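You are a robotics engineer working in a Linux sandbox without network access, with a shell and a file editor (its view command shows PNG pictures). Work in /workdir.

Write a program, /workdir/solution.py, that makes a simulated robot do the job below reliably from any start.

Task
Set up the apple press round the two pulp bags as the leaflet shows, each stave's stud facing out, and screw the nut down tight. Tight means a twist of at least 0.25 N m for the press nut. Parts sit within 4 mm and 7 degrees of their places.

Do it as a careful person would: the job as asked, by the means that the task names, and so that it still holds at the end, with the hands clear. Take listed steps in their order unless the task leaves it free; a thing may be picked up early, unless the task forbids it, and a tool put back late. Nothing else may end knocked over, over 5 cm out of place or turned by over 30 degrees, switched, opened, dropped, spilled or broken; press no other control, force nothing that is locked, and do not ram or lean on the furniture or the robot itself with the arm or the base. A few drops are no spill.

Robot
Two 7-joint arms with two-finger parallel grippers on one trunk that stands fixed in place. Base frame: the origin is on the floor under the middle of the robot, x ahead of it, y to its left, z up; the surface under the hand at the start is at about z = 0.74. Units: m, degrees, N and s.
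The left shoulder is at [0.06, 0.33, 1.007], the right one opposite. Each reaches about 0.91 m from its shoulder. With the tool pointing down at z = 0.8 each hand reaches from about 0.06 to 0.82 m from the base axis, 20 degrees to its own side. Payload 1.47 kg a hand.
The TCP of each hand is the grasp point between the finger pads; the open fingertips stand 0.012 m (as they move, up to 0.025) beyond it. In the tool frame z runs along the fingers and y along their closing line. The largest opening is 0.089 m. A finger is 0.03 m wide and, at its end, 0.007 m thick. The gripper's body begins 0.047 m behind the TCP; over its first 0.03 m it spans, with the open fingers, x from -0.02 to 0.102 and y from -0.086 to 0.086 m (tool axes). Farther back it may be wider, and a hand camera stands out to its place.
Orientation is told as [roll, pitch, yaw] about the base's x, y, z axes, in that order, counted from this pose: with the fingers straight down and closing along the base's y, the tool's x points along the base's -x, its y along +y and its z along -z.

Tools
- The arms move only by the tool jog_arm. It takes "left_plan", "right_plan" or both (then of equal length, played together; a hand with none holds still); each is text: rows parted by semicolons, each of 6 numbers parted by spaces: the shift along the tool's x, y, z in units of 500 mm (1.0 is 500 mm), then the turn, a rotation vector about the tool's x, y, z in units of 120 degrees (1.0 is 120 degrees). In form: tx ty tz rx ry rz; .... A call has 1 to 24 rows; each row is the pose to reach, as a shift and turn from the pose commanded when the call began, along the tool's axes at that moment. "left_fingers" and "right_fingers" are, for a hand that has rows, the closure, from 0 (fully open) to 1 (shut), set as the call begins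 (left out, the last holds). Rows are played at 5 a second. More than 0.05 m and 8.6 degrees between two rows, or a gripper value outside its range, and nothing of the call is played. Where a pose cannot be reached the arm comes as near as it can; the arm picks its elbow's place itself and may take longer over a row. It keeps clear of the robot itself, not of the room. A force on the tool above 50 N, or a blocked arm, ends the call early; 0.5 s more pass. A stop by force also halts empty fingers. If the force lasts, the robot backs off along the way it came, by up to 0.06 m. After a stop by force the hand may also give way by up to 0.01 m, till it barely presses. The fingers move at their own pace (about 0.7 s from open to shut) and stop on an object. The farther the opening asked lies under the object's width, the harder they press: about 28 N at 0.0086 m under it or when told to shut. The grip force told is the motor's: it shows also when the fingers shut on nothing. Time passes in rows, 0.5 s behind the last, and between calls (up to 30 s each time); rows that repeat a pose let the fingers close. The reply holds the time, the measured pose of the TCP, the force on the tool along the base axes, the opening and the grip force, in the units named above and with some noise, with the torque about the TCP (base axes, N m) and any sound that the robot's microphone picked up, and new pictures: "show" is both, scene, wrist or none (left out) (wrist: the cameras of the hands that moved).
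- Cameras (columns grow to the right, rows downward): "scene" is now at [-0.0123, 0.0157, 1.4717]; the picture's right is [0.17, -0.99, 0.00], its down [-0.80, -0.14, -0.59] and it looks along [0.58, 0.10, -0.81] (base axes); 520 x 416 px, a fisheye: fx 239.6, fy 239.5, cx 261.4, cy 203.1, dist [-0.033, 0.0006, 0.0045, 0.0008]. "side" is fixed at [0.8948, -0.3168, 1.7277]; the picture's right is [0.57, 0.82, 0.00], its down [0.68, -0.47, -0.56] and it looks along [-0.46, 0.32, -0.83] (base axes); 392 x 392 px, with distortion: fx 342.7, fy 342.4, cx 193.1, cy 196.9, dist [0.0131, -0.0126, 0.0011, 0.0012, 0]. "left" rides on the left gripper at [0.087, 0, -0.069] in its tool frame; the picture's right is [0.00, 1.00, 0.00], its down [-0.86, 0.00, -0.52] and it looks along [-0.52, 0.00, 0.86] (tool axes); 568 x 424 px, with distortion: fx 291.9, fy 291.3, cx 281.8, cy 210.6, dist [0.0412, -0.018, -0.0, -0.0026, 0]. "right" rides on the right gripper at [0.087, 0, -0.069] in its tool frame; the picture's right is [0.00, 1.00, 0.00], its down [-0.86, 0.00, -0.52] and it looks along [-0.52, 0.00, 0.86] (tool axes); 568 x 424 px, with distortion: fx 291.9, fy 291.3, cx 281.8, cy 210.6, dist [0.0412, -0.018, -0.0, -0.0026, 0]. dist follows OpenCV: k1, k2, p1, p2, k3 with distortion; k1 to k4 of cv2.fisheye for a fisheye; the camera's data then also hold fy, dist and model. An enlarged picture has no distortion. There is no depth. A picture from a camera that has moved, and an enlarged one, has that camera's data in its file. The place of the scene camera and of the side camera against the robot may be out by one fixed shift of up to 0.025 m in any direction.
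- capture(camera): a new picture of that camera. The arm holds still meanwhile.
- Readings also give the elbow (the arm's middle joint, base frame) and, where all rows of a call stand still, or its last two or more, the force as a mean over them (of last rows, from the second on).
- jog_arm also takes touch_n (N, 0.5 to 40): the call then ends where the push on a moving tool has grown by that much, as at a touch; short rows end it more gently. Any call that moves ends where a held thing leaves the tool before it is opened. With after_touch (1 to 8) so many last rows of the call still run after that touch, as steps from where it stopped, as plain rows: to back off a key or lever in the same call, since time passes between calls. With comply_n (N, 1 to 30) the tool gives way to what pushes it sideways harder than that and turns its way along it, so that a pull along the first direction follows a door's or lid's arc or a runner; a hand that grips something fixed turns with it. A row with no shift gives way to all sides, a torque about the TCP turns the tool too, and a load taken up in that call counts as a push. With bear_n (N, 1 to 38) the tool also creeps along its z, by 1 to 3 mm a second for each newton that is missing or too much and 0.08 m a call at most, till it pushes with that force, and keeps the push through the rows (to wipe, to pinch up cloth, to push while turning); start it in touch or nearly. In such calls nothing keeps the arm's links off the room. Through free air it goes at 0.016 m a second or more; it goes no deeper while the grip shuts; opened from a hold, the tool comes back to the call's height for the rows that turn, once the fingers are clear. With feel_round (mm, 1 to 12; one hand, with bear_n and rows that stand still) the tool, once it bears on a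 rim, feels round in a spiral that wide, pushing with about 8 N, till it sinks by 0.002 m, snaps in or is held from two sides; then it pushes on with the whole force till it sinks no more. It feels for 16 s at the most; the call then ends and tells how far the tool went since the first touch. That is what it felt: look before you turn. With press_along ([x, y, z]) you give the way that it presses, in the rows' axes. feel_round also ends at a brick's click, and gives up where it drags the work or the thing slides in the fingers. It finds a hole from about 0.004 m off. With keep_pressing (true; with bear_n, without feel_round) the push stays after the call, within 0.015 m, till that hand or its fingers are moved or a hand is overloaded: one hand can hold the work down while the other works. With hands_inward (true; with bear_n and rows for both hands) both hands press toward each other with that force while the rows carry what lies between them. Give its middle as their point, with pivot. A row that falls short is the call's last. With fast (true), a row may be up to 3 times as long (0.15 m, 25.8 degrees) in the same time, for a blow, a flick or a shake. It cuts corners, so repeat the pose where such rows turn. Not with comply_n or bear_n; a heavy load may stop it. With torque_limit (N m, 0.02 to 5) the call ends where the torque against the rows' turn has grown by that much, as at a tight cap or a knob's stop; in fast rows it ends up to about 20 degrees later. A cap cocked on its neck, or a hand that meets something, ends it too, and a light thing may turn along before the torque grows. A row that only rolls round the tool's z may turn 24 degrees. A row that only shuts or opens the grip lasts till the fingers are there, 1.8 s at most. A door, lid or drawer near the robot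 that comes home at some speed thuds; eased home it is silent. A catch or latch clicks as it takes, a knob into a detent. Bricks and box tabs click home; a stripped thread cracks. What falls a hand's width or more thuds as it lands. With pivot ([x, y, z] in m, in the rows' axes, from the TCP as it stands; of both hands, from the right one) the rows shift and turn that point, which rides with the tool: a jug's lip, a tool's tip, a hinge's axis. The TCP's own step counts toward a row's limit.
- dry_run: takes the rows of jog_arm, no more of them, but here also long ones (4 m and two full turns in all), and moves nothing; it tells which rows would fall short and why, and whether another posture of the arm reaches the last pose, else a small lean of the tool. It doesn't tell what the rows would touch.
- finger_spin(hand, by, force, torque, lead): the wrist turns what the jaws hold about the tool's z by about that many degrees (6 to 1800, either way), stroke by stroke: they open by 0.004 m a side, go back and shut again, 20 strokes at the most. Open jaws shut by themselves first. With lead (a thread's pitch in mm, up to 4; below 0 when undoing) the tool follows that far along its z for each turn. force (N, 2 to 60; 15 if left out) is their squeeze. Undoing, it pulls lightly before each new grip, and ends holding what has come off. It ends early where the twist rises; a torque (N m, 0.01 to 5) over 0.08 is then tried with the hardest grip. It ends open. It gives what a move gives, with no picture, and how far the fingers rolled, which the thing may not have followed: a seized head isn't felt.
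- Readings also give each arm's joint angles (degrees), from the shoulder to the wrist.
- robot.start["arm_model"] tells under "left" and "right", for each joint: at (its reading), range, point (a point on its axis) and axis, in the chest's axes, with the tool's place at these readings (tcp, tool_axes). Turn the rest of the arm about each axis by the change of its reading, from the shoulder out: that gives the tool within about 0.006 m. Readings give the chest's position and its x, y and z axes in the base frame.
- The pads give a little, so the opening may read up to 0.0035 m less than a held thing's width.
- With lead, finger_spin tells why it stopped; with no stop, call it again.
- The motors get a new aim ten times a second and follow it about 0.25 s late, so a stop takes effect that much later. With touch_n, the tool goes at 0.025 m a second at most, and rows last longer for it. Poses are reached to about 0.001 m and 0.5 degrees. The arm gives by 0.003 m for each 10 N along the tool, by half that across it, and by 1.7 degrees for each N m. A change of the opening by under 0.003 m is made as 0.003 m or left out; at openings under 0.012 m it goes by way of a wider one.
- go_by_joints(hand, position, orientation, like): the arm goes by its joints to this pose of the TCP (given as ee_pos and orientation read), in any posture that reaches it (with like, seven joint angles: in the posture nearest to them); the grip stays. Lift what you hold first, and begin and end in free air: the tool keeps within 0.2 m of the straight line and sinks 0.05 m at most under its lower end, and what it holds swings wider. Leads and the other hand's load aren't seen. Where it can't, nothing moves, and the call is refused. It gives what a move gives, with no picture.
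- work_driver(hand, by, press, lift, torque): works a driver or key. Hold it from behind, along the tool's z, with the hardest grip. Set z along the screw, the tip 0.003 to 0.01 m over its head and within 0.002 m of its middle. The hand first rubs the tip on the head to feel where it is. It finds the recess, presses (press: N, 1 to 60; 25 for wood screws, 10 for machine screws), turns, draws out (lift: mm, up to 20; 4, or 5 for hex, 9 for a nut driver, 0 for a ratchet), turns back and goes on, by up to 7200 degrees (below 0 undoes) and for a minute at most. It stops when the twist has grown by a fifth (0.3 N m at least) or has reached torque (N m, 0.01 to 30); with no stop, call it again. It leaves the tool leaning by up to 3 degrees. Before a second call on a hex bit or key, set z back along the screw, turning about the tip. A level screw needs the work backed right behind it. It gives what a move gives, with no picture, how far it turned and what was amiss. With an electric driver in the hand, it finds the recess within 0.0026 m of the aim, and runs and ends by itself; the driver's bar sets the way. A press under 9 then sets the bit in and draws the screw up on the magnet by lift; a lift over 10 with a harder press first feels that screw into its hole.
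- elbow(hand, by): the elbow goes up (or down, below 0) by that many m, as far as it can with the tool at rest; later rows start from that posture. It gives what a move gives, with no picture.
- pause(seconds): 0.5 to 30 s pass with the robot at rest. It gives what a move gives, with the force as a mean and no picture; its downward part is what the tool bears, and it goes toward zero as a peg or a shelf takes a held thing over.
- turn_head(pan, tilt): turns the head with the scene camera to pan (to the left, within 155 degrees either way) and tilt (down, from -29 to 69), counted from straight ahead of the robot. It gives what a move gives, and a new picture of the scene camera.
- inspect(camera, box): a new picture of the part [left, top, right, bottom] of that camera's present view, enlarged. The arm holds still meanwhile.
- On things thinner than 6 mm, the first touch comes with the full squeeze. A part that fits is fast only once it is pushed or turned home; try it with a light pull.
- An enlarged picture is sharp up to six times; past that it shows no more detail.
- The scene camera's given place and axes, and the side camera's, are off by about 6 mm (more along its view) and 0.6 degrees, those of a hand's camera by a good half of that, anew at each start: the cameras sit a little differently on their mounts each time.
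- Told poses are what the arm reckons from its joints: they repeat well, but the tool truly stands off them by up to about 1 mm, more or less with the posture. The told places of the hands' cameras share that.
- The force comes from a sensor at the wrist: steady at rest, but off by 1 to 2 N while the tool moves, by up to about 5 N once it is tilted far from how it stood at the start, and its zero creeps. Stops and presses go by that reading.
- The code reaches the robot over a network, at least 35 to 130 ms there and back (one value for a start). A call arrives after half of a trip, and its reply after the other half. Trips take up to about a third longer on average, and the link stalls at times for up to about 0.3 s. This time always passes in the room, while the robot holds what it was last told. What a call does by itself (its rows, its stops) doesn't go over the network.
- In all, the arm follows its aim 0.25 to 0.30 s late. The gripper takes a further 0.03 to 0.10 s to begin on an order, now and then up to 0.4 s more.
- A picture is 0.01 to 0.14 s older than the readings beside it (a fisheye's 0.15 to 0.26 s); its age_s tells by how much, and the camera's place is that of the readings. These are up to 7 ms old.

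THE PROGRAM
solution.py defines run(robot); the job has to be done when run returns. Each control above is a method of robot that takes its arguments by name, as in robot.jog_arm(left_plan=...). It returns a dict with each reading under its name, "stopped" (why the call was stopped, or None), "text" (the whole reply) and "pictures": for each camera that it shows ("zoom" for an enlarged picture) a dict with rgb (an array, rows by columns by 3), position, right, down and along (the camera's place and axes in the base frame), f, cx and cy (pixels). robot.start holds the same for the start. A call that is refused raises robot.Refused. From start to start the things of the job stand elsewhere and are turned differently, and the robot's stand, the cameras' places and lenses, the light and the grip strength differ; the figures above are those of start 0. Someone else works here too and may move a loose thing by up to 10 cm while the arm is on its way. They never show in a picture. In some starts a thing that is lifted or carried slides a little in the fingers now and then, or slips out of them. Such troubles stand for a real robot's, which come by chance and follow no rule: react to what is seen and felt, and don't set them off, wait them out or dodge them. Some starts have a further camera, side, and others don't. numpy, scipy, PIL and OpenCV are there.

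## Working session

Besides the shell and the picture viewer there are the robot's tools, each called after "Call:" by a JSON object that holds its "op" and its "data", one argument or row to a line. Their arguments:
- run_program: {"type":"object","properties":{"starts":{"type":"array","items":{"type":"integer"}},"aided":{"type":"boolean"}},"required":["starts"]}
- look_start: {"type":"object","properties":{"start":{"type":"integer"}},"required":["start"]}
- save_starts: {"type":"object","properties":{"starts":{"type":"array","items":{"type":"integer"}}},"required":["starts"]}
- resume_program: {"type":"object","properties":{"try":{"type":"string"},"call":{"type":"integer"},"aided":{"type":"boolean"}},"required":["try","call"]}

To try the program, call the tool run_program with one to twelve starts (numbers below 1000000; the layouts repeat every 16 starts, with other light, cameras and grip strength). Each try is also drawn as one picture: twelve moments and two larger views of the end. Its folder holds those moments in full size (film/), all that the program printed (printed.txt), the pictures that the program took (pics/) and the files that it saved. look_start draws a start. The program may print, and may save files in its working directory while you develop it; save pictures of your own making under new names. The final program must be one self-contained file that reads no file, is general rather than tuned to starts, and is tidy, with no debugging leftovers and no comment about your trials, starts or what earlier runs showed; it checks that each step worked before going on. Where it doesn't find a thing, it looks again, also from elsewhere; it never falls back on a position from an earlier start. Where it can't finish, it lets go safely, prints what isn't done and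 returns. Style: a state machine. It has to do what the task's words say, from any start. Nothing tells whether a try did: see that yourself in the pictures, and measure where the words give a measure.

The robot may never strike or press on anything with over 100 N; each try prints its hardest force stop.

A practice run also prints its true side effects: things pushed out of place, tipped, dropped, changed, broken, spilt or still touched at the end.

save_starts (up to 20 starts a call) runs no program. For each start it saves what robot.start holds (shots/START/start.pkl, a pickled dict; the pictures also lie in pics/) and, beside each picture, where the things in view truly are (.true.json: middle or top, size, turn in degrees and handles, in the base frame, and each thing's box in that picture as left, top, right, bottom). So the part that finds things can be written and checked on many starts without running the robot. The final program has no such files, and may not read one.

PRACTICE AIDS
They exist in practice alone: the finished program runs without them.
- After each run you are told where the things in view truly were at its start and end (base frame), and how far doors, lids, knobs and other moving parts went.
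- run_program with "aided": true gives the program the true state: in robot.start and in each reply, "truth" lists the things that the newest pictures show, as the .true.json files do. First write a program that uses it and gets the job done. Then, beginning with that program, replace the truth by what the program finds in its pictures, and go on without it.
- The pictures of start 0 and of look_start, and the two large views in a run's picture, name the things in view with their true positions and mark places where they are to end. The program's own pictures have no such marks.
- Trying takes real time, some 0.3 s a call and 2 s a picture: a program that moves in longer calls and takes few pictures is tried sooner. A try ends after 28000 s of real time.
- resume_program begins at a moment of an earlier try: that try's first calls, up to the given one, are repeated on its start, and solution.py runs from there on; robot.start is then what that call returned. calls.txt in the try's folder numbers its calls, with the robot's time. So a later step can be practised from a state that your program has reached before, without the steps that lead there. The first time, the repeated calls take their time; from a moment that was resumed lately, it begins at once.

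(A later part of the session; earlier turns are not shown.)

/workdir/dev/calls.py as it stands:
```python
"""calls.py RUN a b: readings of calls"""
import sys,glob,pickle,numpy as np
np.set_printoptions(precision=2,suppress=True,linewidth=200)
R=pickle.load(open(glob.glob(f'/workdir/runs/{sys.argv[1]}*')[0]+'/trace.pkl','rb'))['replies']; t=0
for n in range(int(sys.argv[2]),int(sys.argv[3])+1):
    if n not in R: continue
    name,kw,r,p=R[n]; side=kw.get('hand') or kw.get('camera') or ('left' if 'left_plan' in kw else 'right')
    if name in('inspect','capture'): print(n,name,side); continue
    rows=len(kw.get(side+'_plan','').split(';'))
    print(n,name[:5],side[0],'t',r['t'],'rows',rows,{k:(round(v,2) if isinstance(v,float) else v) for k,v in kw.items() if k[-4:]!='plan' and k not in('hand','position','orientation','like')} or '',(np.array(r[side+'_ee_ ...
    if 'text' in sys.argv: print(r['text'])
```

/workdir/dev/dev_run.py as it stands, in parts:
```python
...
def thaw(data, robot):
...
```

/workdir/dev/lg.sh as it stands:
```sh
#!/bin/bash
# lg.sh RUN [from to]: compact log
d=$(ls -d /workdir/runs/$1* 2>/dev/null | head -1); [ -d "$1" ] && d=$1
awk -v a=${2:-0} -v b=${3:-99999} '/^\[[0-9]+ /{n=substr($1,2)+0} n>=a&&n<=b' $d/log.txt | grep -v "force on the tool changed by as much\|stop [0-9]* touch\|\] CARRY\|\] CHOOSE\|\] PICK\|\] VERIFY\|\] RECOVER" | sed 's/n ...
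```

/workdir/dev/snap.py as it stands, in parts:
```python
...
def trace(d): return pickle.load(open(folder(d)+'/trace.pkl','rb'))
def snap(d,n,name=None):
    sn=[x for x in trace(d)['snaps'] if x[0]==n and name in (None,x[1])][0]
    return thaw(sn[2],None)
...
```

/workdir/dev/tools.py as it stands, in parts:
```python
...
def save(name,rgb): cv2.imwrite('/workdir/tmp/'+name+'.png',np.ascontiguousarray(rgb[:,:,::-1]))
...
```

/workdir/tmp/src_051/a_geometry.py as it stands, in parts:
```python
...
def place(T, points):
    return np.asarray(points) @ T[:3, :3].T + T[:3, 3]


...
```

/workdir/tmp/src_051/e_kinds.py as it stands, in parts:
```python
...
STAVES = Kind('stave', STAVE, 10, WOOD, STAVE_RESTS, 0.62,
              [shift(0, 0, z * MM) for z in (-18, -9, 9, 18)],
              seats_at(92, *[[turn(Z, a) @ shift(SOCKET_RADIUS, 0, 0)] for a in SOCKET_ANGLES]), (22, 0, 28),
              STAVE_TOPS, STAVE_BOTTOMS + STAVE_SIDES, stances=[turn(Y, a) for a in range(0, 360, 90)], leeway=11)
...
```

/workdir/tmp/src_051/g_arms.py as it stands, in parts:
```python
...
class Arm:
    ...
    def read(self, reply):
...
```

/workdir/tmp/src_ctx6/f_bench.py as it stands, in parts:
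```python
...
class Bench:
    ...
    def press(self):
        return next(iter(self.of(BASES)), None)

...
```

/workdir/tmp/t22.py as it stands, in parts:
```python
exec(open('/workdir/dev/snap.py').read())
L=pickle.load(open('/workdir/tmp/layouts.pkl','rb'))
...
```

Call:
{"op": "run_program", "data": {
  "starts": [600,601,602,603,604,605,606,607]
}}

```text
start 600: the program ran to its end; ended at 1586 s after 783 calls; force stops 0; side effects: none; picture: runs/053_start600/film.png
truly, at the start (base frame, m): pulp bag middle [0.42, 0.226, 0.784], turned 90.0 degrees; half plate middle [0.465, 0.405, 0.761], turned 131.0 degrees; pulp bag middle [0.42, 0.144, 0.784], turned -90.0 degrees; half plate middle [0.426, -0.529, 0.761], turned 175.0 degrees; stave middle [0.618, 0.376, 0.746], turned 67.0 degrees; stave middle [0.361, 0.373, 0.746], turned 33.0 degrees; stave middle [0.336, 0.243, 0.751], turned 17.0 degrees; stave middle [0.394, 0.082, 0.746], turned -100.0 degrees; stave middle [0.361, 0.295, 0.751], turned 45.0 degrees; stave middle [0.617, -0.447, 0.764], turned -104.0 degrees; stave middle [0.555, -0.523, 0.746], turned 8.0 degrees; stave middle [0.641, -0.207, 0.746], turned 36.0 degrees; stave middle [0.443, -0.386, 0.748], turned 63.0 degrees; stave middle [0.724, -0.416, 0.746], turned 142.0 degrees; press hoop middle [0.401, -0.264, 0.748], turned 3.0 degrees; bridge block middle [0.345, 0.01, 0.752], turned -90.0 degrees
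truly, at the end (base frame, m): pulp bag middle [0.537, -0.081, 0.816], turned -83.0 degrees; half plate middle [0.535, -0.019, 0.877], turned 90.0 degrees; pulp bag middle [0.535, -0.021, 0.816], turned 89.0 degrees; half plate middle [0.534, -0.081, 0.877], turned -90.0 degrees; stave middle [0.573, 0.002, 0.832], turned 144.0 degrees; stave middle [0.534, 0.015, 0.832], turned -180.0 degrees; stave middle [0.597, -0.03, 0.832], turned 108.0 degrees; stave middle [0.573, -0.103, 0.832], turned 36.0 degrees; stave middle [0.496, 0.003, 0.832], turned -144.0 degrees; stave middle [0.473, -0.03, 0.832], turned -108.0 degrees; stave middle [0.597, -0.07, 0.832], turned 73.0 degrees; stave middle [0.535, -0.116, 0.832], turned 0.0 degrees; stave middle [0.496, -0.103, 0.832], turned -36.0 degrees; stave middle [0.473, -0.071, 0.832], turned -72.0 degrees; press hoop middle [0.534, -0.05, 0.87], turned 89.0 degrees; bridge block middle [0.535, -0.051, 0.91], turned -90.0 degrees
scrambled at call 143
SEAT: the bag stopped 6 mm over its seat
PICK: the stave left the right hand
PICK: the right hand missed the stave
CHOOSE: no washer is in sight
The press is set up and the nut is tight.

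start 601: the program ran to its end; ended at 1645 s after 815 calls; force stops 0; side effects: none; picture: runs/053_start601/film.png
truly, at the start (base frame, m): pulp bag middle [0.43, 0.265, 0.784], turned 94.0 degrees; half plate middle [0.448, 0.443, 0.761], turned -4.0 degrees; pulp bag middle [0.436, 0.184, 0.784], turned -86.0 degrees; half plate middle [0.392, -0.563, 0.761], turned -49.0 degrees; stave middle [0.648, 0.366, 0.746], turned 81.0 degrees; stave middle [0.668, 0.32, 0.747], turned -82.0 degrees; stave middle [0.319, 0.129, 0.746], turned 176.0 degrees; stave middle [0.382, 0.394, 0.746], turned -118.0 degrees; stave middle [0.531, 0.09, 0.746], turned -5.0 degrees; stave middle [0.308, -0.106, 0.752], turned 65.0 degrees; stave middle [0.308, -0.261, 0.752], turned -83.0 degrees; stave middle [0.657, -0.402, 0.749], turned 76.0 degrees; stave middle [0.425, -0.438, 0.746], turned -80.0 degrees; stave middle [0.553, -0.511, 0.746], turned 144.0 degrees; press hoop middle [0.429, -0.277, 0.748], turned 9.0 degrees; bridge block middle [0.34, 0.053, 0.752], turned -176.0 degrees
truly, at the end (base frame, m): pulp bag middle [0.537, -0.02, 0.816], turned 91.0 degrees; half plate middle [0.535, -0.082, 0.877], turned -91.0 degrees; pulp bag middle [0.533, -0.081, 0.816], turned -91.0 degrees; half plate middle [0.534, -0.018, 0.877], turned 90.0 degrees; stave middle [0.473, -0.03, 0.832], turned -108.0 degrees; stave middle [0.597, -0.07, 0.832], turned 72.0 degrees; stave middle [0.535, -0.116, 0.832], turned 0.0 degrees; stave middle [0.496, -0.103, 0.832], turned -36.0 degrees; stave middle [0.597, -0.03, 0.832], turned 108.0 degrees; stave middle [0.573, -0.103, 0.832], turned 36.0 degrees; stave middle [0.573, 0.003, 0.832], turned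 144.0 degrees; stave middle [0.497, 0.003, 0.832], turned -144.0 degrees; stave middle [0.534, 0.015, 0.832], turned -180.0 degrees; stave middle [0.473, -0.071, 0.832], turned -72.0 degrees; press hoop middle [0.535, -0.05, 0.87], turned -90.0 degrees; bridge block middle [0.535, -0.05, 0.91], turned 90.0 degrees
scrambled at call 168
PICK: the left hand missed the stave
PICK: the hoop left the right hand
PICK: the left hand missed the washer
The press is set up and the nut is tight.

start 602: the program ran to its end; ended at 1727 s after 862 calls; force stops 0; side effects: none; picture: runs/053_start602/film.png
truly, at the start (base frame, m): pulp bag middle [0.37, 0.376, 0.784], turned 90.0 degrees; half plate middle [0.373, 0.615, 0.761], turned 113.0 degrees; pulp bag middle [0.37, 0.294, 0.784], turned -90.0 degrees; half plate middle [0.437, -0.329, 0.761], turned -86.0 degrees; stave middle [0.439, 0.239, 0.746], turned -81.0 degrees; stave middle [0.485, 0.469, 0.747], turned 145.0 degrees; stave middle [0.402, 0.541, 0.746], turned -4.0 degrees; stave middle [0.291, 0.483, 0.746], turned -8.0 degrees; stave middle [0.609, 0.241, 0.746], turned 16.0 degrees; stave middle [0.317, -0.03, 0.746], turned 21.0 degrees; stave middle [0.415, -0.405, 0.746], turned 118.0 degrees; stave middle [0.636, -0.287, 0.746], turned 26.0 degrees; stave middle [0.492, -0.385, 0.746], turned -30.0 degrees; stave middle [0.585, -0.152, 0.746], turned -2.0 degrees; press hoop middle [0.382, -0.164, 0.748], turned 88.0 degrees; bridge block middle [0.297, 0.165, 0.752], turned -66.0 degrees
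truly, at the end (base frame, m): pulp bag middle [0.486, 0.13, 0.816], turned 91.0 degrees; half plate middle [0.485, 0.131, 0.877], turned 89.0 degrees; pulp bag middle [0.487, 0.072, 0.816], turned -92.0 degrees; half plate middle [0.485, 0.069, 0.877], turned -90.0 degrees; stave middle [0.547, 0.12, 0.832], turned 109.0 degrees; stave middle [0.447, 0.047, 0.832], turned -36.0 degrees; stave middle [0.548, 0.08, 0.832], turned 72.0 degrees; stave middle [0.423, 0.12, 0.832], turned -108.0 degrees; stave middle [0.523, 0.048, 0.832], turned 35.0 degrees; stave middle [0.524, 0.153, 0.832], turned 144.0 degrees; stave middle [0.485, 0.034, 0.832], turned 0.0 degrees; stave middle [0.423, 0.08, 0.832], turned -72.0 degrees; stave middle [0.447, 0.153, 0.832], turned -145.0 degrees; stave middle [0.486, 0.165, 0.832], turned 180.0 degrees; press hoop middle [0.486, 0.1, 0.87], turned 90.0 degrees; bridge block middle [0.485, 0.1, 0.91], turned -90.0 degrees
scrambled at call 187
PICK: the stave left the right hand
PICK: the nut left the left hand
The press is set up and the nut is tight.

start 603: the program ran to its end; ended at 1527 s after 778 calls; force stops 0; side effects: none; picture: runs/053_start603/film.png
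truly, at the start (base frame, m): pulp bag middle [0.383, 0.302, 0.784], turned 84.0 degrees; half plate middle [0.54, 0.483, 0.761], turned -5.0 degrees; pulp bag middle [0.375, 0.221, 0.784], turned -96.0 degrees; half plate middle [0.481, -0.476, 0.761], turned -174.0 degrees; stave middle [0.381, 0.448, 0.746], turned -153.0 degrees; stave middle [0.403, 0.489, 0.746], turned 21.0 degrees; stave middle [0.631, 0.402, 0.748], turned 23.0 degrees; stave middle [0.525, 0.15, 0.746], turned -24.0 degrees; stave middle [0.641, 0.285, 0.746], turned -14.0 degrees; stave middle [0.639, -0.193, 0.747], turned -13.0 degrees; stave middle [0.655, -0.419, 0.746], turned -25.0 degrees; stave middle [0.384, -0.46, 0.746], turned 56.0 degrees; stave middle [0.389, -0.527, 0.746], turned 71.0 degrees; stave middle [0.669, -0.254, 0.746], turned 170.0 degrees; press hoop middle [0.427, -0.242, 0.748], turned 12.0 degrees; bridge block middle [0.33, 0.086, 0.752], turned -33.0 degrees
truly, at the end (base frame, m): pulp bag middle [0.535, 0.03, 0.816], turned 90.0 degrees; half plate middle [0.535, 0.032, 0.877], turned 90.0 degrees; pulp bag middle [0.536, -0.03, 0.816], turned -91.0 degrees; half plate middle [0.536, -0.03, 0.877], turned -90.0 degrees; stave middle [0.597, -0.02, 0.832], turned 72.0 degrees; stave middle [0.573, 0.053, 0.832], turned 144.0 degrees; stave middle [0.574, -0.053, 0.832], turned 36.0 degrees; stave middle [0.472, -0.02, 0.832], turned -72.0 degrees; stave middle [0.597, 0.02, 0.832], turned 108.0 degrees; stave middle [0.535, -0.066, 0.832], turned 0.0 degrees; stave middle [0.534, 0.065, 0.832], turned -180.0 degrees; stave middle [0.497, 0.053, 0.832], turned -144.0 degrees; stave middle [0.496, -0.053, 0.832], turned -36.0 degrees; stave middle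 [0.472, 0.02, 0.832], turned -108.0 degrees; press hoop middle [0.534, 0.0, 0.87], turned 89.0 degrees; bridge block middle [0.536, 0.0, 0.91], turned -90.0 degrees
scrambled at call 150
LOOK: the stave is not where it was
CHOOSE: no stave is in sight
The press is set up and the nut is tight.

start 604: the program ran to its end; ended at 1454 s after 742 calls; force stops 0; side effects: none; picture: runs/053_start604/film.png
truly, at the start (base frame, m): pulp bag middle [0.39, 0.289, 0.784], turned 89.0 degrees; half plate middle [0.35, 0.485, 0.761], turned 26.0 degrees; pulp bag middle [0.388, 0.208, 0.784], turned -91.0 degrees; half plate middle [0.335, -0.458, 0.761], turned -56.0 degrees; stave middle [0.5, 0.364, 0.746], turned 173.0 degrees; stave middle [0.585, 0.435, 0.746], turned 54.0 degrees; stave middle [0.494, 0.247, 0.754], turned 142.0 degrees; stave middle [0.498, 0.139, 0.777], turned 171.0 degrees; stave middle [0.3, 0.309, 0.749], turned -25.0 degrees; stave middle [0.602, -0.296, 0.746], turned 161.0 degrees; stave middle [0.558, -0.139, 0.768], turned 93.0 degrees; stave middle [0.465, -0.466, 0.746], turned -170.0 degrees; stave middle [0.529, -0.381, 0.796], turned 179.0 degrees; stave middle [0.618, -0.164, 0.748], turned 165.0 degrees; press hoop middle [0.353, -0.263, 0.748], turned 0.0 degrees; bridge block middle [0.262, 0.063, 0.752], turned -90.0 degrees
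truly, at the end (base frame, m): pulp bag middle [0.486, 0.029, 0.816], turned 91.0 degrees; half plate middle [0.485, 0.03, 0.877], turned 90.0 degrees; pulp bag middle [0.486, -0.03, 0.816], turned -91.0 degrees; half plate middle [0.485, -0.031, 0.877], turned -90.0 degrees; stave middle [0.485, -0.066, 0.832], turned 0.0 degrees; stave middle [0.446, 0.053, 0.832], turned -144.0 degrees; stave middle [0.523, 0.053, 0.832], turned 144.0 degrees; stave middle [0.422, -0.021, 0.832], turned -72.0 degrees; stave middle [0.523, -0.053, 0.832], turned 36.0 degrees; stave middle [0.547, -0.02, 0.832], turned 72.0 degrees; stave middle [0.446, -0.053, 0.832], turned -36.0 degrees; stave middle [0.547, 0.02, 0.832], turned 108.0 degrees; stave middle [0.484, 0.065, 0.832], turned -180.0 degrees; stave middle [0.423, 0.02, 0.832], turned -108.0 degrees; press hoop middle [0.484, 0.0, 0.87], turned 90.0 degrees; bridge block middle [0.485, 0.001, 0.91], turned -90.0 degrees
scrambled at call 169
The press is set up and the nut is tight.

start 605: the program ran to its end; ended at 1461 s after 719 calls; force stops 0; side effects: none; picture: runs/053_start605/film.png
truly, at the start (base frame, m): pulp bag middle [0.395, 0.294, 0.784], turned 77.0 degrees; half plate middle [0.346, 0.463, 0.761], turned 77.0 degrees; pulp bag middle [0.376, 0.214, 0.784], turned -103.0 degrees; half plate middle [0.446, -0.491, 0.761], turned 11.0 degrees; stave middle [0.6, 0.454, 0.746], turned 44.0 degrees; stave middle [0.641, 0.439, 0.796], turned -45.0 degrees; stave middle [0.621, 0.022, 0.746], turned -28.0 degrees; stave middle [0.615, 0.336, 0.746], turned 177.0 degrees; stave middle [0.29, 0.016, 0.746], turned -110.0 degrees; stave middle [0.614, -0.314, 0.746], turned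 -176.0 degrees; stave middle [0.329, -0.345, 0.746], turned -38.0 degrees; stave middle [0.609, -0.15, 0.746], turned -17.0 degrees; stave middle [0.604, -0.453, 0.748], turned 15.0 degrees; stave middle [0.396, -0.338, 0.752], turned -24.0 degrees; press hoop middle [0.39, -0.229, 0.748], turned -6.0 degrees; bridge block middle [0.28, 0.094, 0.752], turned 90.0 degrees
truly, at the end (base frame, m): pulp bag middle [0.486, 0.029, 0.816], turned 91.0 degrees; half plate middle [0.485, -0.032, 0.877], turned -90.0 degrees; pulp bag middle [0.485, -0.03, 0.816], turned -91.0 degrees; half plate middle [0.486, 0.032, 0.877], turned 90.0 degrees; stave middle [0.524, -0.053, 0.832], turned 36.0 degrees; stave middle [0.547, -0.02, 0.832], turned 73.0 degrees; stave middle [0.447, -0.054, 0.832], turned -36.0 degrees; stave middle [0.524, 0.052, 0.832], turned 144.0 degrees; stave middle [0.484, -0.066, 0.832], turned 0.0 degrees; stave middle [0.485, 0.065, 0.832], turned -180.0 degrees; stave middle [0.447, 0.053, 0.832], turned -144.0 degrees; stave middle [0.547, 0.02, 0.832], turned 109.0 degrees; stave middle [0.422, -0.02, 0.832], turned -73.0 degrees; stave middle [0.423, 0.02, 0.832], turned -108.0 degrees; press hoop middle [0.485, -0.001, 0.87], turned 90.0 degrees; bridge block middle [0.485, 0.0, 0.91], turned 90.0 degrees
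scrambled at call 154
LOOK: the stave is not where it was
The press is set up and the nut is tight.

start 606: the program ran to its end; ended at 1590 s after 816 calls; force stops 0; side effects: none; picture: runs/053_start606/film.png
truly, at the start (base frame, m): pulp bag middle [0.37, 0.276, 0.784], turned 90.0 degrees; half plate middle [0.333, 0.468, 0.761], turned 163.0 degrees; pulp bag middle [0.37, 0.194, 0.784], turned -90.0 degrees; half plate middle [0.386, -0.414, 0.761], turned 126.0 degrees; stave middle [0.276, 0.187, 0.746], turned 168.0 degrees; stave middle [0.457, 0.327, 0.746], turned -5.0 degrees; stave middle [0.57, 0.472, 0.746], turned -2.0 degrees; stave middle [0.659, 0.341, 0.748], turned -118.0 degrees; stave middle [0.501, 0.463, 0.746], turned -29.0 degrees; stave middle [0.505, -0.135, 0.746], turned 115.0 degrees; stave middle [0.251, -0.228, 0.746], turned -175.0 degrees; stave middle [0.586, -0.09, 0.746], turned 170.0 degrees; stave middle [0.618, -0.359, 0.746], turned -124.0 degrees; stave middle [0.55, -0.438, 0.746], turned 123.0 degrees; press hoop middle [0.385, -0.235, 0.748], turned 0.0 degrees; bridge block middle [0.286, 0.021, 0.752], turned 53.0 degrees
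truly, at the end (base frame, m): pulp bag middle [0.486, 0.031, 0.816], turned 91.0 degrees; half plate middle [0.486, 0.03, 0.877], turned 90.0 degrees; pulp bag middle [0.487, -0.029, 0.816], turned -91.0 degrees; half plate middle [0.485, -0.031, 0.877], turned -91.0 degrees; stave middle [0.547, -0.021, 0.832], turned 72.0 degrees; stave middle [0.422, 0.02, 0.832], turned -108.0 degrees; stave middle [0.423, -0.02, 0.832], turned -72.0 degrees; stave middle [0.523, -0.053, 0.832], turned 36.0 degrees; stave middle [0.523, 0.053, 0.832], turned 144.0 degrees; stave middle [0.547, 0.021, 0.832], turned 108.0 degrees; stave middle [0.446, 0.053, 0.832], turned -144.0 degrees; stave middle [0.486, -0.066, 0.832], turned 0.0 degrees; stave middle [0.447, -0.053, 0.832], turned -36.0 degrees; stave middle [0.485, 0.065, 0.832], turned -180.0 degrees; press hoop middle [0.485, 0.0, 0.87], turned 90.0 degrees; bridge block middle [0.485, -0.001, 0.91], turned 90.0 degrees
scrambled at call 163
CHOOSE: no stave is in sight
PICK: the right hand missed the bridge
LOOK: the washer has less room than it seemed
The press is set up and the nut is tight.

start 607: the program ran to its end; ended at 1766 s after 836 calls; force stops 0; side effects: none; picture: runs/053_start607/film.png
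truly, at the start (base frame, m): pulp bag middle [0.472, 0.213, 0.784], turned 85.0 degrees; half plate middle [0.508, 0.381, 0.761], turned 12.0 degrees; pulp bag middle [0.465, 0.132, 0.784], turned -95.0 degrees; half plate middle [0.456, -0.541, 0.761], turned -144.0 degrees; stave middle [0.367, 0.16, 0.749], turned -162.0 degrees; stave middle [0.631, 0.342, 0.746], turned -125.0 degrees; stave middle [0.413, 0.337, 0.746], turned 148.0 degrees; stave middle [0.34, 0.103, 0.745], turned 58.0 degrees; stave middle [0.715, -0.139, 0.746], turned -12.0 degrees; stave middle [0.425, -0.187, 0.746], turned 155.0 degrees; stave middle [0.54, -0.478, 0.746], turned -39.0 degrees; stave middle [0.544, -0.4, 0.748], turned 106.0 degrees; stave middle [0.689, -0.413, 0.748], turned 16.0 degrees; stave middle [0.595, -0.368, 0.796], turned -20.0 degrees; press hoop middle [0.442, -0.328, 0.748], turned -24.0 degrees; bridge block middle [0.378, 0.005, 0.752], turned -95.0 degrees
truly, at the end (base frame, m): pulp bag middle [0.584, -0.019, 0.816], turned 90.0 degrees; half plate middle [0.586, -0.082, 0.877], turned -90.0 degrees; pulp bag middle [0.584, -0.083, 0.816], turned -90.0 degrees; half plate middle [0.586, -0.018, 0.877], turned 90.0 degrees; stave middle [0.523, -0.071, 0.832], turned -72.0 degrees; stave middle [0.647, -0.03, 0.832], turned 108.0 degrees; stave middle [0.546, -0.103, 0.832], turned -36.0 degrees; stave middle [0.546, 0.003, 0.832], turned -144.0 degrees; stave middle [0.585, -0.116, 0.832], turned 0.0 degrees; stave middle [0.624, 0.003, 0.832], turned 144.0 degrees; stave middle [0.648, -0.07, 0.832], turned 72.0 degrees; stave middle [0.585, 0.015, 0.832], turned -180.0 degrees; stave middle [0.624, -0.103, 0.832], turned 36.0 degrees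; stave middle [0.523, -0.03, 0.832], turned -108.0 degrees; press hoop middle [0.585, -0.05, 0.87], turned 90.0 degrees; bridge block middle [0.586, -0.05, 0.91], turned -90.0 degrees
scrambled at call 144
PICK: the bag left the left hand
HAND_OVER: the stave has slid in the fingers
DRAG: the fingers found no stave to draw
PICK: the hoop left the right hand
PICK: the washer left the left hand
The press is set up and the nut is tight.
```

```bash
cd /workdir; W=170 bash dev/lg.sh 053_start600 143 200 | cut -c1-170 | head -70; cat > tmp/t23.py <<'E'
exec(open('/workdir/dev/snap.py').read())
runs=sorted(glob.glob('/workdir/runs/%s*'%sys.argv[1])); im=np.full((-(-len(runs)//4)*330,4*480,3),255,np.uint8)
for k,r in enumerate(runs):
    b=thaw([x for x in trace(r)['snaps'] if x[1]=='choose'][0][2],None).bench
    P=b.press.pose; o=np.array([(k%4)*480+240,(k//4)*330+165])
    for p in b.parts:
        for piece in p.shape.pieces:
            q=(place(p.pose,piece)-P[:3,3])[:,:2]*1000*.38
            cv2.polylines(im,[cv2.convexHull((o+np.c_[-q[:,1],-q[:,0]]).astype(np.int32))],True,(200,0,0) if p.kind is STAVES else (0,0,0),1)
    cv2.putText(im,r[-3:],tuple((o-[230,145]).tolist()),0,.7,(0,0,255),2)
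save('a',im)
E
python3 tmp/t23.py 053
```

```text
[143 t=309,68] FIND_PRESS 
[148 t=314,69] CALIBRATE 
 calibrate 0.947 [534.94 -50.24 740.17] -0.083 [1.3 4.4 0.2 -0.1 0.1 -0.3] [-0.5 -1.5 -5.6 -0.2 -0.2 -0.1]
 found press:1 leafl:1 rack:2 bag:2 tray:1 bridg:1 hoop:1 washe:0 nut:1 half :2 stave:10 MISSING washer
[186 t=369,125] LOOK Pick l bag at [420 227 783] tip [30 -28 80] z [-0.17 0. -0.98] o0.05 way 2
 refit bag True q 0.591 c 0.934 n 91.0 [-0.4 -1.6 0.2 0.1 0.1 -0.2]
 ease [0.4 -0.6 -0.4 -0. 0.1 -0.2] [0.3 0.4 0.2]
 grip 37.2 [0.5 -0.4 0.6] [0.2 -0.4 0. ]
[192 t=411,126] LINE_UP Placing l bag at [422 227 903] tip [563 -19 857] z [-0.17 -0. -0.99] o0.048 seat 0
 load bag q 0.663 n 80.0 [1.7 -2. -1.1 -4.1 -0.3 -0.5]
 press press base q 0.954 n 505.0 [0.3 -0.2 0.1 -0. 0. 0. ]
[195 t=417,127] SEAT 
 feel True [-2.8 -0. -13.4 0.1 0.2 0.1] [-0.1 0.6 -1.3 -0.06 -0.11 0.02]
 SETBACK the bag stopped 6 mm over its seat
```

View /workdir/tmp/a.png

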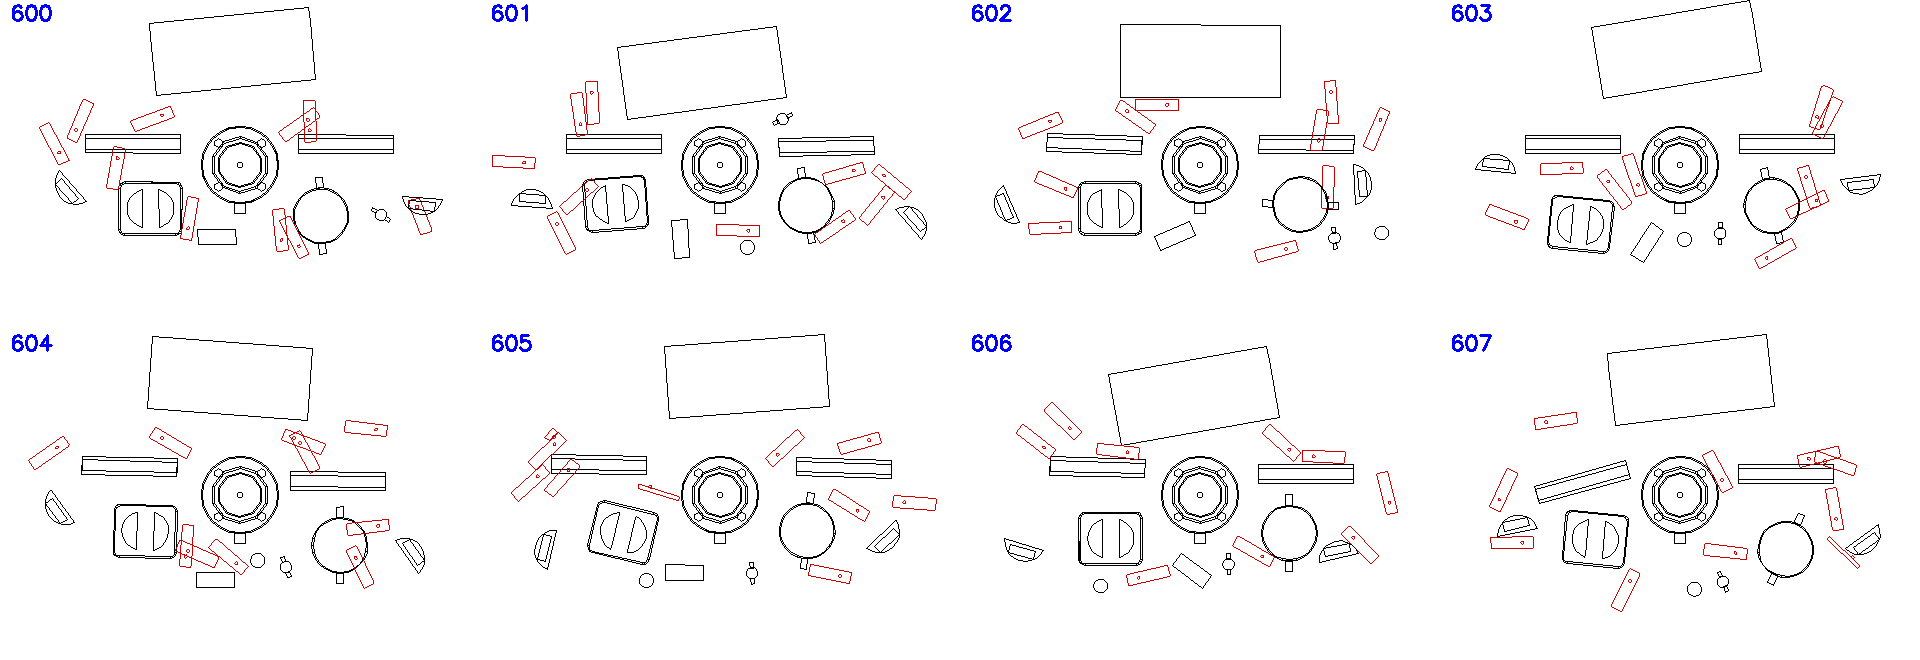

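```bash
cd /workdir; W=170 bash dev/lg.sh 053_start600 195 226 | cut -c1-170 | head -40; python3 dev/calls.py 053_start600 195 212 | cut -c1-200; for r in runs/05[123]*; do echo -n "${r: -3} "; grep -E "(load|seated|refit) bag" $r/log.txt | sed -E 's/ +/ /g; s/ c [0-9.]+ n [0-9.]+//; s/ bag//; s/True //' | tr '\n' '|' | cut -c1-330; echo; done
```

```text
[195 t=417,127] SEAT 
 feel True [-2.8 -0. -13.4 0.1 0.2 0.1] [-0.1 0.6 -1.3 -0.06 -0.11 0.02]
 SETBACK the bag stopped 6 mm over its seat
[201 t=431,128] LINE_UP Placing l bag at [520 -6 1014] tip [503 -81 855] z [0.24 0.01 -0.97] o0.048 seat 1
 REFUSED go_by_joints it found no way there; nothing moved
 load bag q 0.612 n 88.0 [0.1 3.5 0.3 2.8 -0. 0.6]
 press press base q 0.966 n 511.0 [-0.4 0.3 0. -0. -0. -0. ]
[205 t=441,129] SEAT 
 feel True [-1.1 -1. -7.9 0.2 -0.2 0.3] [0.4 -1.9 -2. -0.03 0.13 -0.09]
 seated bag True q 0.486 n 78.0 [0.4 -1.1 -0.8 0.9 0.7 0.1]
[210 t=450,133] LOOK Pick l bag at [420 143 783] tip [30 28 80] z [-0.17 -0. -0.98] o0.05 way 2
 refit bag True q 0.611 c 0.969 n 91.0 [0. 0.6 -0.1 -0. 0.2 0.1]
 ease [-0.3 0.2 -0.6 0.2 0. -0.1] [0.6 0.6 0.4]
 grip 37.2 [1. 0.4 0.3] [-0.1 -0.3 0.2]
[216 t=467,134] LINE_UP Placing l bag at [421 144 902] tip [507 -20 857] z [0.17 -0. -0.99] o0.048 seat 0
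 load bag q 0.643 n 107.0 [0.3 -3. -0.3 -3.3 0.7 -0.1]
 press press base q 0.932 n 399.0 [0. -0.1 -0. -0. -0. -0. ]
[219 t=475,134] SEAT 
 feel True [-2.1 -0.3 -7.6 -0.1 0.1 0.1] [0.2 -0.1 -1.5 0.04 0.1 0.02]
 seated bag True q 0.613 n 87.0 [-0.4 0.8 -0.7 0.6 0.3 -0.3]
[224 t=483,138] LOOK Pick l stave at [527 276 757] tip [-18 0 -4] z [0.27 0. -0.96] o0.039 way 2
 stud False flip 0 [nan nan 0.15 0.11]
 refit stave True q 0.893 c 0.743 n 101.0 [-0.6 -0.3 0.3 0.1 -0. -0. ]
195 inspect left
196 jog_a l t 419.8 rows 5  [567.2 -19.8 882. ] [   0.3  -13.8 -179. ] F [-0.1  0.6 -1.7] M [-0.08 -0.1   0.03] w 0.036 
197 jog_a l t 422.0 rows 9 {'touch_n': 5} [567.6 -19.9 861.1] [   0.2  -13.7 -179.5] F [-0.1  0.6 -1.3] M [-0.06 -0.11  0.02] w 0.036 stopped in row 8 (left hand): the force on the tool changed 
198 jog_a l t 423.8 rows 6  [567.  -20.8 881.8] [   0.2  -14.  -179.5] F [ 0.1  0.6 -1.7] M [-0.07 -0.08  0.02] w 0.036 
199 pause r t 424.9 rows 1 {'seconds': 0.5} [ 333.1 -533.1 1077.6] [ -9.7  20.9 175.8] F [ 0.2 -0.3  0. ] M [0.05 0.05 0.03] w 0.0887 
200 jog_a l t 427.9 rows 6  [552.   -4.6 903.2] [   0.2  -14.  -179.5] F [ 0.2  0.4 -1.8] M [-0.05 -0.06  0.02] w 0.036 
201 jog_a l t 430.8 rows 11  [ 551.9   -5.7 1053. ] [   0.2  -14.  -179.5] F [ 0.1  0.7 -1.8] M [-0.09 -0.08  0.04] w 0.036 
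202 jog_a l t 436.7 rows 24  [ 503.9  -92.1 1060.9] [ -0.1 -13.6   2.5] F [ 0.3 -0.7 -2.3] M [0.09 0.11 0.03] w 0.036 
203 jog_a l t 438.1 rows 4  [ 502.7  -93.3 1061. ] [  0.3 -13.9   0.6] F [ 0.4 -0.4 -2.3] M [0.06 0.13 0.04] w 0.036 
204 jog_a l t 441.4 rows 13  [504.3 -92.9 881.3] [  0.3 -13.9   0.6] F [ 0.6 -0.4 -2.3] M [0.05 0.15 0.03] w 0.036 
205 inspect left
206 jog_a l t 443.5 rows 5  [503.2 -80.3 882.9] [  0.1 -11.6   0.5] F [ 0.6 -0.3 -2.2] M [0.03 0.16 0.02] w 0.036 
207 jog_a l t 445.9 rows 9 {'touch_n': 5} [503.4 -81.5 856.1] [  0.  -11.6   0.3] F [ 0.4 -1.9 -2. ] M [-0.03  0.13 -0.09] w 0.036 stopped in row 9 (left hand): the force on the tool changed 
208 jog_a l t 446.9 rows 1 {'left_fingers': 0.46} [504.2 -80.6 856.2] [  0.  -11.6   0.8] F [ 0.8 -0.2 -0.2] M [0.02 0.11 0.01] w 0.048 
209 jog_a l t 449.8 rows 11  [ 504.8  -81.  1006. ] [  0.  -11.6   0.8] F [ 0.6 -0.4 -0.1] M [0.06 0.08 0.02] w 0.048 
210 inspect left
211 go_by l t 456.0 rows 1  [ 498.8  -25.6 1026.2] [-2.  -6.8 43.6] F [ 0.3 -0.1  0. ] M [0.03 0.04 0.02] w 0.048 
212 go_by l t 459.0 rows 1  [448.4 144.1 881.9] [   0.   -10.1 -179.5] F [0.7 0.8 0.3] M [-0.1   0.1   0.02] w 0.048 
500  refit q 0.582 [-0.8 -0.5 0.7 0.1 0.1 -0.3]| load q 0.671 [ 0.3 3.3 -0.5 1.2 0.9 0.6]| seated q 0.592 [-1.2 -0.9 -0.8 1.5 0.9 0.4]| refit q 0.57 [-0. -2.3 0.3 -0. 0. 0.3]| load q 0.61 [0.1 1.5 1.8 0.4 0.3 0. ]| seated q 0.6 [-0.1 0.6 -0.2 -0.7 0.7 -0.4]|

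501  refit q 0.562 [-0.2 -0.6 0. 0. 0. 0.3]| load q 0.636 [ 0.4 2.4 -0. 1.4 0.9 0.4]| seated q 0.583 [ 0.1 -0.7 -0.7 0.1 0.8 0.5]| refit q 0.589 [-0.3 -0.6 0. -0. 0.1 0. ]| load q 0.71 [ 0. -0.2 1.1 -0.1 0.3 0.2]| seated q 0.57 [-0.5 0.5 -0.5 -0.3 1. -0.5]|

502  refit q 0.61 [-0.5 -1.3 -0.1 0. 0.1 -0.2]| load q 0.642 [ 0.4 4.3 -0.4 2.8 1.2 0.6]| seated q 0.609 [-0.3 -0.7 -0.7 0.7 0.8 0.4]| refit q 0.648 [ 0.3 1. -0.1 -0. 0.1 0.3]| load q 0.725 [ 0.1 -1.7 0.6 -0.4 0.2 -0.1]| seated q 0.618 [-0.9 0.6 -1.2 -0.2 1.2 -0.6]|

503  refit q 0.614 [-0.4 -0.4 0. 0. 0.2 -0.3]| load q 0.656 [ 0.5 0.9 0.7 -0.6 0.7 0.7]| seated q 0.645 [-1.7 -0.7 -1. 0.4 0.7 -0.1]| refit q 0.577 [ 0.3 0.2 0. -0. 0.1 0. ]| load q 0.638 [-0.1 -0.3 0.7 0.4 -0.1 0.8]| seated q 0.603 [-0.5 0.9 -0.6 -0.8 1. -0.6]|

504  refit q 0.588 [-0.7 -0.4 -0.1 0.1 0.1 -0.4]| load q 0.664 [ 0.2 1.4 1. -1. 0.6 -0.1]| seated q 0.586 [-1.5 -0.9 -1.1 1.3 0.8 0.9]| refit q 0.652 [ 0.2 0.8 -0. -0. 0. 0.1]| load q 0.625 [ 0.2 -0.4 0.4 -1.3 1. 0.3]| seated q 0.611 [ 0.4 0.4 0.4 -0.7 0.3 0.6]|

505  refit q 0.591 [-0.6 -0.7 -0.1 0. 0.1 -0.5]| load q 0.653 [ 0.3 3. -0.2 1.4 0.7 0.3]| seated q 0.623 [-1. -0.7 -0.8 0.8 1. 0.5]| refit q 0.59 [ 0.3 0.5 0.3 -0.1 -0. -0. ]| load q 0.626 [ 0.2 -0.2 0.7 -0.4 0.9 0.9]| seated q 0.63 [ 0.5 0.5 0.9 -0.9 0.1 0.5]|

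506  refit q 0.591 [-0.6 -1.1 0. 0. 0.1 -0.1]| load q 0.636 [ 0.5 2.6 -0.4 1.4 0.9 0.7]| seated q 0.592 [-0.7 -0.8 -0.3 1. 1.3 0.3]| refit q 0.583 [-0.1 -0.3 -0. -0. 0.1 -0. ]| load q 0.659 [ 0.5 3.2 -0.2 4.1 1. -1.5]| seated q 0.632 [-0.1 1.4 -1.2 -0.7 0.3 -2.1]|

507  refit q 0.577 [-0.4 -1.7 0.1 0. 0.1 0. ]| load q 0.632 [ 0.5 1. 1.2 -0.9 1.1 0.9]| seated q 0.612 [-0.5 -0.7 -0.5 0.5 0.7 0.1]| refit q 0.591 [ 1. 1.7 -0.2 -0. 0.1 0.3]| load q 0.644 [-0.1 -3.2 -0.5 -1.8 0.3 0.2]| seated q 0.613 [-0.9 0.8 -0.6 -0.4 0.9 -0.5]|

508  refit q 0.558 [-0.4 -0.8 0.2 0. 0. 0.1]| load q 0.622 [ 0.3 1.4 0.9 -0.7 0.5 0.5]| seated q 0.622 [-0.3 -0.5 -0.4 0.7 0.6 0.3]| refit q 0.574 [ 0.3 0.3 -0.2 -0. 0.1 0.1]| load q 0.638 [-0.2 -1.2 1. 0.2 0.2 0.6]| seated q 0.594 [-0.9 1. -0.9 -0.8 0.7 -0.7]|

509  refit q 0.583 [-0.7 0. -0.3 0. 0.1 -0.6]| load q 0.644 [ 0.4 1.5 -1.9 -0.9 0.4 1.4]| seated q 0.6 [-1.1 -1.2 -0.7 0.8 0.1 1.2]| refit q 0.554 [-0.3 -0.4 -0. -0. 0. 0.3]| refit q 0.607 [-0.6 -1. -0.4 -0. 0.1 0.4]| load q 0.626 [0.1 1.5 1.9 1. 0.1 0.1]| seated q 0.499 [-0.1 0.6 -0.6 -0.5 0.5 -0.3]|

510  refit q 0.597 [-0.5 -0.4 -0.1 0.1 0.2 -0.3]| load q 0.705 [ 0. 3. -0.2 1.8 0.3 -0.5]| seated q 0.623 [-1.5 -0.9 -1.1 0.3 1. 0.9]| refit q 0.564 [ 1.3 0.5 -0. -0. 0.1 -0. ]| load q 0.614 [-0.2 -0.5 0.6 0.8 0.1 0.8]| seated q 0.606 [-0.9 0.9 -0.7 -0.9 1.2 -0.9]|

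511  refit q 0.706 [ 0.1 -0.8 0.1 0. -0. -0. ]| load q 0.604 [-0. 8.7 -0.4 8.8 -0.3 -0.4]| seated q 0.708 [ 0.4 0.1 1. 0.2 -0. -0.6]| refit q 0.654 [ 0.3 1.1 0.2 -0. 0. 0.3]| load q 0.609 [ 0.2 -5. 1.1 -5.5 0.7 0. ]| seated q 0.671 [ 0.8 -0.4 1.3 -0.1 0.5 0.8]|

512  refit q 0.599 [-0.5 -0.1 0.4 0. 0.1 -0.1]| load q 0.601 [0.2 1.8 0.2 1.9 0.4 0.1]| seated q 0.585 [-1.1 -0.9 -0.7 0.6 0.9 0.4]| refit q 0.625 [ 0.4 0.4 0.3 -0.1 0.1 0.4]| load q 0.677 [ 0.4 -0.9 1.3 0.1 0.6 -0.4]| seated q 0.636 [ 0.8 0.9 -1. -0.1 0.4 -0.3]|

513  refit q 0.576 [-0.3 -0.3 0.2 0. 0. -0.4]| load q 0.592 [ 0.3 1.6 0.3 1.6 0.7 -0.7]| seated q 0.684 [ 0.4 0.1 1.3 0.3 -0.1 -0.5]| refit q 0.582 [ 0.2 0.7 0.2 -0. -0. 0.1]| load q 0.58 [ 0.2 0.4 0.8 -0.2 0.9 0.7]| seated q 0.638 [ 0.8 -0.2 1.1 -0. 0.5 0.5]|

514  refit q 0.592 [-0.3 -1.2 0. 0.1 0.1 -0.2]| load q 0.647 [ 0.1 3.5 -0.2 1.4 1. -0.1]| seated q 0.593 [-0.8 -0.6 -0.8 0.7 1. 0.7]| refit q 0.596 [-0.1 0.4 -0.1 -0. 0.1 0.3]| load q 0.654 [ 0.1 -0.6 1. 0.8 0.4 0.2]| seated q 0.628 [-0.7 0.6 -0.4 -0.7 1.3 -1. ]|

515  refit q 0.565 [-0.8 0.1 -0.3 0. 0.2 -0.4]| load q 0.631 [ 0.2 3.8 -0.6 1.1 0.3 0.7]| seated q 0.577 [-0.9 -0.8 -0.5 0.5 1. 0.7]| refit q 0.626 [ 0.4 1.5 0.3 -0. -0. -0.1]| load q 0.614 [ 0.2 -1.9 -0.7 -1.5 0.6 0.4]| seated q 0.651 [ 0.5 -0.3 1.1 0. 0.2 -0.1]|

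516  refit q 0.565 [-0.2 -1.2 -0.1 0. 0.1 -0.1]| load q 0.672 [ 0.2 3.4 -0.5 1.2 0.6 -0. ]| seated q 0.602 [-1.6 -0.7 -1. 1. 0.9 0.7]| refit q 0.595 [ 0.3 0.7 -0.5 0. 0.2 0.4]| load q 0.642 [ 0.1 -0.7 0.8 0.6 0.5 0.3]| seated q 0.611 [-0.7 1.1 -0.9 -0.7 1. -0.9]|

517  refit q 0.565 [-0.6 -0.9 0.2 0. 0.1 -0.3]| load q 0.657 [ 0.3 3.4 -0.6 2.1 0.8 -0.3]| seated q 0.632 [-1.2 -1.1 -1.2 0.7 1.1 0.5]| refit q 0.602 [ 0. -0.4 -0.3 -0. 0.1 0.2]| load q 0.704 [ 0.2 0. 1.3 -0. 0.2 -0.3]| seated q 0.646 [ 1.1 1.2 -1.1 -0. 0.3 -0.2]|

518  refit q 0.566 [-0.2 -0.4 0.2 0. -0. 0.1]| load q 0.645 [ 0.1 2.6 -0.2 1.3 0.5 0.3]| seated q 0.578 [-0.8 -1.1 -0.7 1.3 0.5 0.8]| refit q 0.614 [-0. -0.5 0.2 -0. 0.1 0.1]| load q 0.696 [ 0.2 0.1 1.7 -0. 0.2 -0.1]| seated q 0.627 [ 0.7 1.2 -0.9 -0.6 0.3 -0.3]|

519  refit q 0.556 [-0.6 -0.8 0.2 0.1 0.1 -0.2]| load q 0.677 [ 0.1 2.8 -0.5 1.8 0.3 -0.5]| seated q 0.575 [-1.2 -1.2 -1. 0.9 0.9 0.7]| refit q 0.564 [ 0.1 -0.5 -0.3 -0. 0.1 0.5]| load q 0.637 [ 0.2 -1.3 0.5 -1.8 0.6 -0.4]| seated q 0.538 [-0.2 1.3 -0.9 -0.9 0.5 -0.6]|

520  refit q 0.557 [-0.4 -0.4 0.4 0.1 0. -0.4]| load q 0.626 [ 0.5 0.5 1.6 -0.8 0.6 0.9]| seated q 0.57 [-0.7 -0.6 -0.8 0.8 0.8 0.3]| refit q 0.638 [ 0.4 1.5 0.5 -0. -0. 0. ]| load q 0.591 [ 0.2 -4.6 -1.2 -6.4 0.5 0.7]| seated q 0.692 [ 0.7 -0.7 1.8 0.3 0.1 3.1]|

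521  refit q 0.561 [-0.1 -0.6 0.1 0. 0.1 -0.3]| load q 0.642 [-0.3 3.2 -0.4 1.7 0.3 -0.9]| seated q 0.616 [-0.5 -0.6 -0.8 0.7 0.5 1.1]| refit q 0.653 [ 0.2 1.2 0.1 -0. -0. 0.1]| load q 0.628 [ 0.2 -4.7 -0.8 -4.5 0.4 1.1]| seated q 0.66 [ 0.3 -0.3 1.2 0.1 -0.2 0.4]|

522  refit q 0.578 [-0.3 -1.3 0.1 0. 0.1 0.1]| load q 0.652 [ 0.4 2.7 -0. 1.2 0.8 0.3]| seated q 0.586 [-0.5 -0.7 -0.4 0.9 1.1 0.3]| refit q 0.594 [ 0.2 1. 0.2 -0. 0.1 0.2]| load q 0.731 [ 0. -1.6 1.3 0.2 0.5 -0.1]| seated q 0.666 [-0.7 0.3 -0.5 -0.5 1.3 -0.7]|

523  refit q 0.574 [-0.5 -1.3 0.3 0. 0.1 -0.4]| load q 0.655 [ 0.4 0.7 0.8 -1. 0.3 0.4]| seated q 0.624 [-0.8 -0.6 -0.4 0.8 1.3 -0.2]| refit q 0.569 [-0. 1.5 -0. -0. 0.1 0.4]| load q 0.693 [-0.1 -2. 0.5 0.7 0.2 0.6]| seated q 0.561 [-1.6 1. -1.2 -0.6 0.9 -0.8]|

600  refit q 0.591 [-0.4 -1.6 0.2 0.1 0.1 -0.2]| load q 0.663 [ 1.7 -2. -1.1 -4.1 -0.3 -0.5]| load q 0.612 [ 0.1 3.5 0.3 2.8 -0. 0.6]| seated q 0.486 [ 0.4 -1.1 -0.8 0.9 0.7 0.1]| refit q 0.611 [ 0. 0.6 -0.1 -0. 0.2 0.1]| load q 0.643 [ 0.3 -3. -0.3 -3.3 0.7 -0.1]| seated q 0.613 [-0.4 0.8 -0.7 0.6 0.3 -0.3]|

601  refit q 0.581 [-0.2 -1.1 0.3 0.1 0.1 -0.3]| load q 0.664 [ 0.3 1.6 0.4 -1.1 0.7 -0.2]| seated q 0.593 [-0.8 -1.1 -0.6 1. 0.4 0.6]| refit q 0.638 [ 0.1 0.7 0.5 -0. -0. -0. ]| load q 0.673 [ 0.2 -4.5 0.8 -5.2 0.6 0.2]| seated q 0.675 [ 0.7 -0.4 1.6 -0.1 0.2 -0.4]|

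602  refit q 0.556 [-0.2 -1.2 0.2 0.1 0.1 -0.2]| load q 0.691 [ 0.4 0.9 0.3 -0.7 0.5 -0. ]| seated q 0.616 [-0.9 -1.3 -1. 0.3 0.5 0.6]| refit q 0.621 [-0.3 0.2 -0.1 -0. 0.2 0.1]| load q 0.694 [-0. 1.3 0.2 2.8 0.4 -0.5]| seated q 0.606 [-1.1 1.6 -2.1 -1. -0.2 -2. ]|

603  refit q 0.606 [-0.2 -0.9 -0.4 -0. 0.2 -0.7]| load q 0.671 [0.2 1.6 0.9 1.6 0.8 0.3]| seated q 0.651 [-1. -1. -0.6 -0.8 0.9 0.6]| refit q 0.557 [ 0.8 1.7 -0.3 0. 0.1 0.5]| load q 0.689 [-0.1 -2.1 0.5 1. -0. 0.2]| seated q 0.514 [ 0.2 1.2 -1. -0.9 0.4 -0.5]|

604  refit q 0.573 [-0.8 -0.7 0.4 0.1 0. -0.5]| load q 0.634 [-0.4 2.6 -0.2 2.1 0.3 -0.5]| seated q 0.612 [-1.1 -0.5 -0.6 0.5 0.6 1.2]| refit q 0.616 [-0.1 -0.2 0.1 -0. 0.1 0.5]| load q 0.652 [ 0.1 -2.4 0.3 -1.8 0.5 -0.5]| seated q 0.615 [-1. 0.7 -0.7 -0.6 1.2 -0.8]|

605  refit q 0.569 [-0.2 -1.6 0.4 0. 0. -0.1]| load q 0.632 [ 0.1 4.4 -1. 3.3 0.6 0. ]| seated q 0.602 [-1.2 -0.6 -1. 0.4 0.6 0.8]| refit q 0.583 [-0.3 -0.8 -0.1 -0. 0. 0.3]| load q 0.623 [-0.3 -3. 0.2 -4. -0.4 0.9]| seated q 0.599 [-0.5 1.5 -0.8 0.8 0.6 -0.5]|

606  refit q 0.556 [-0.4 -0.2 0.1 0. 0. -0.3]| load q 0.64 [ 0.3 2.8 0.1 1.7 1. -0.2]| seated q 0.61 [-0.7 -0.9 -0.7 -0.1 1. 0.6]| refit q 0.564 [ 0.2 -0.2 -0.3 -0. 0.1 0.3]| load q 0.623 [-0.1 -0.5 0.8 0.6 0.3 0.5]| seated q 0.471 [-0.2 1.4 -1.3 -1.1 0. -0.9]|

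607  refit q 0.622 [-0.1 -1.7 0.1 0. -0. 1.1]| load q 0.637 [ 0.3 4.4 0.8 5.4 0.6 -1.5]| seated q 0.717 [ 0.7 0.2 1.4 0.3 0.3 -0.1]| refit q 0.621 [ 0.5 1.1 0.5 -0. -0. -0.1]| refit q 0.579 [-0.3 0.4 0.2 -0.3 0.3 0.4]| load q 0.683 [ 0.3 -4.8 1.4 -5.9 1.2 0.8]| seated q 0.666 [ 1.6 -0.1 1.7 -0.4 1.2 0.1]|
```

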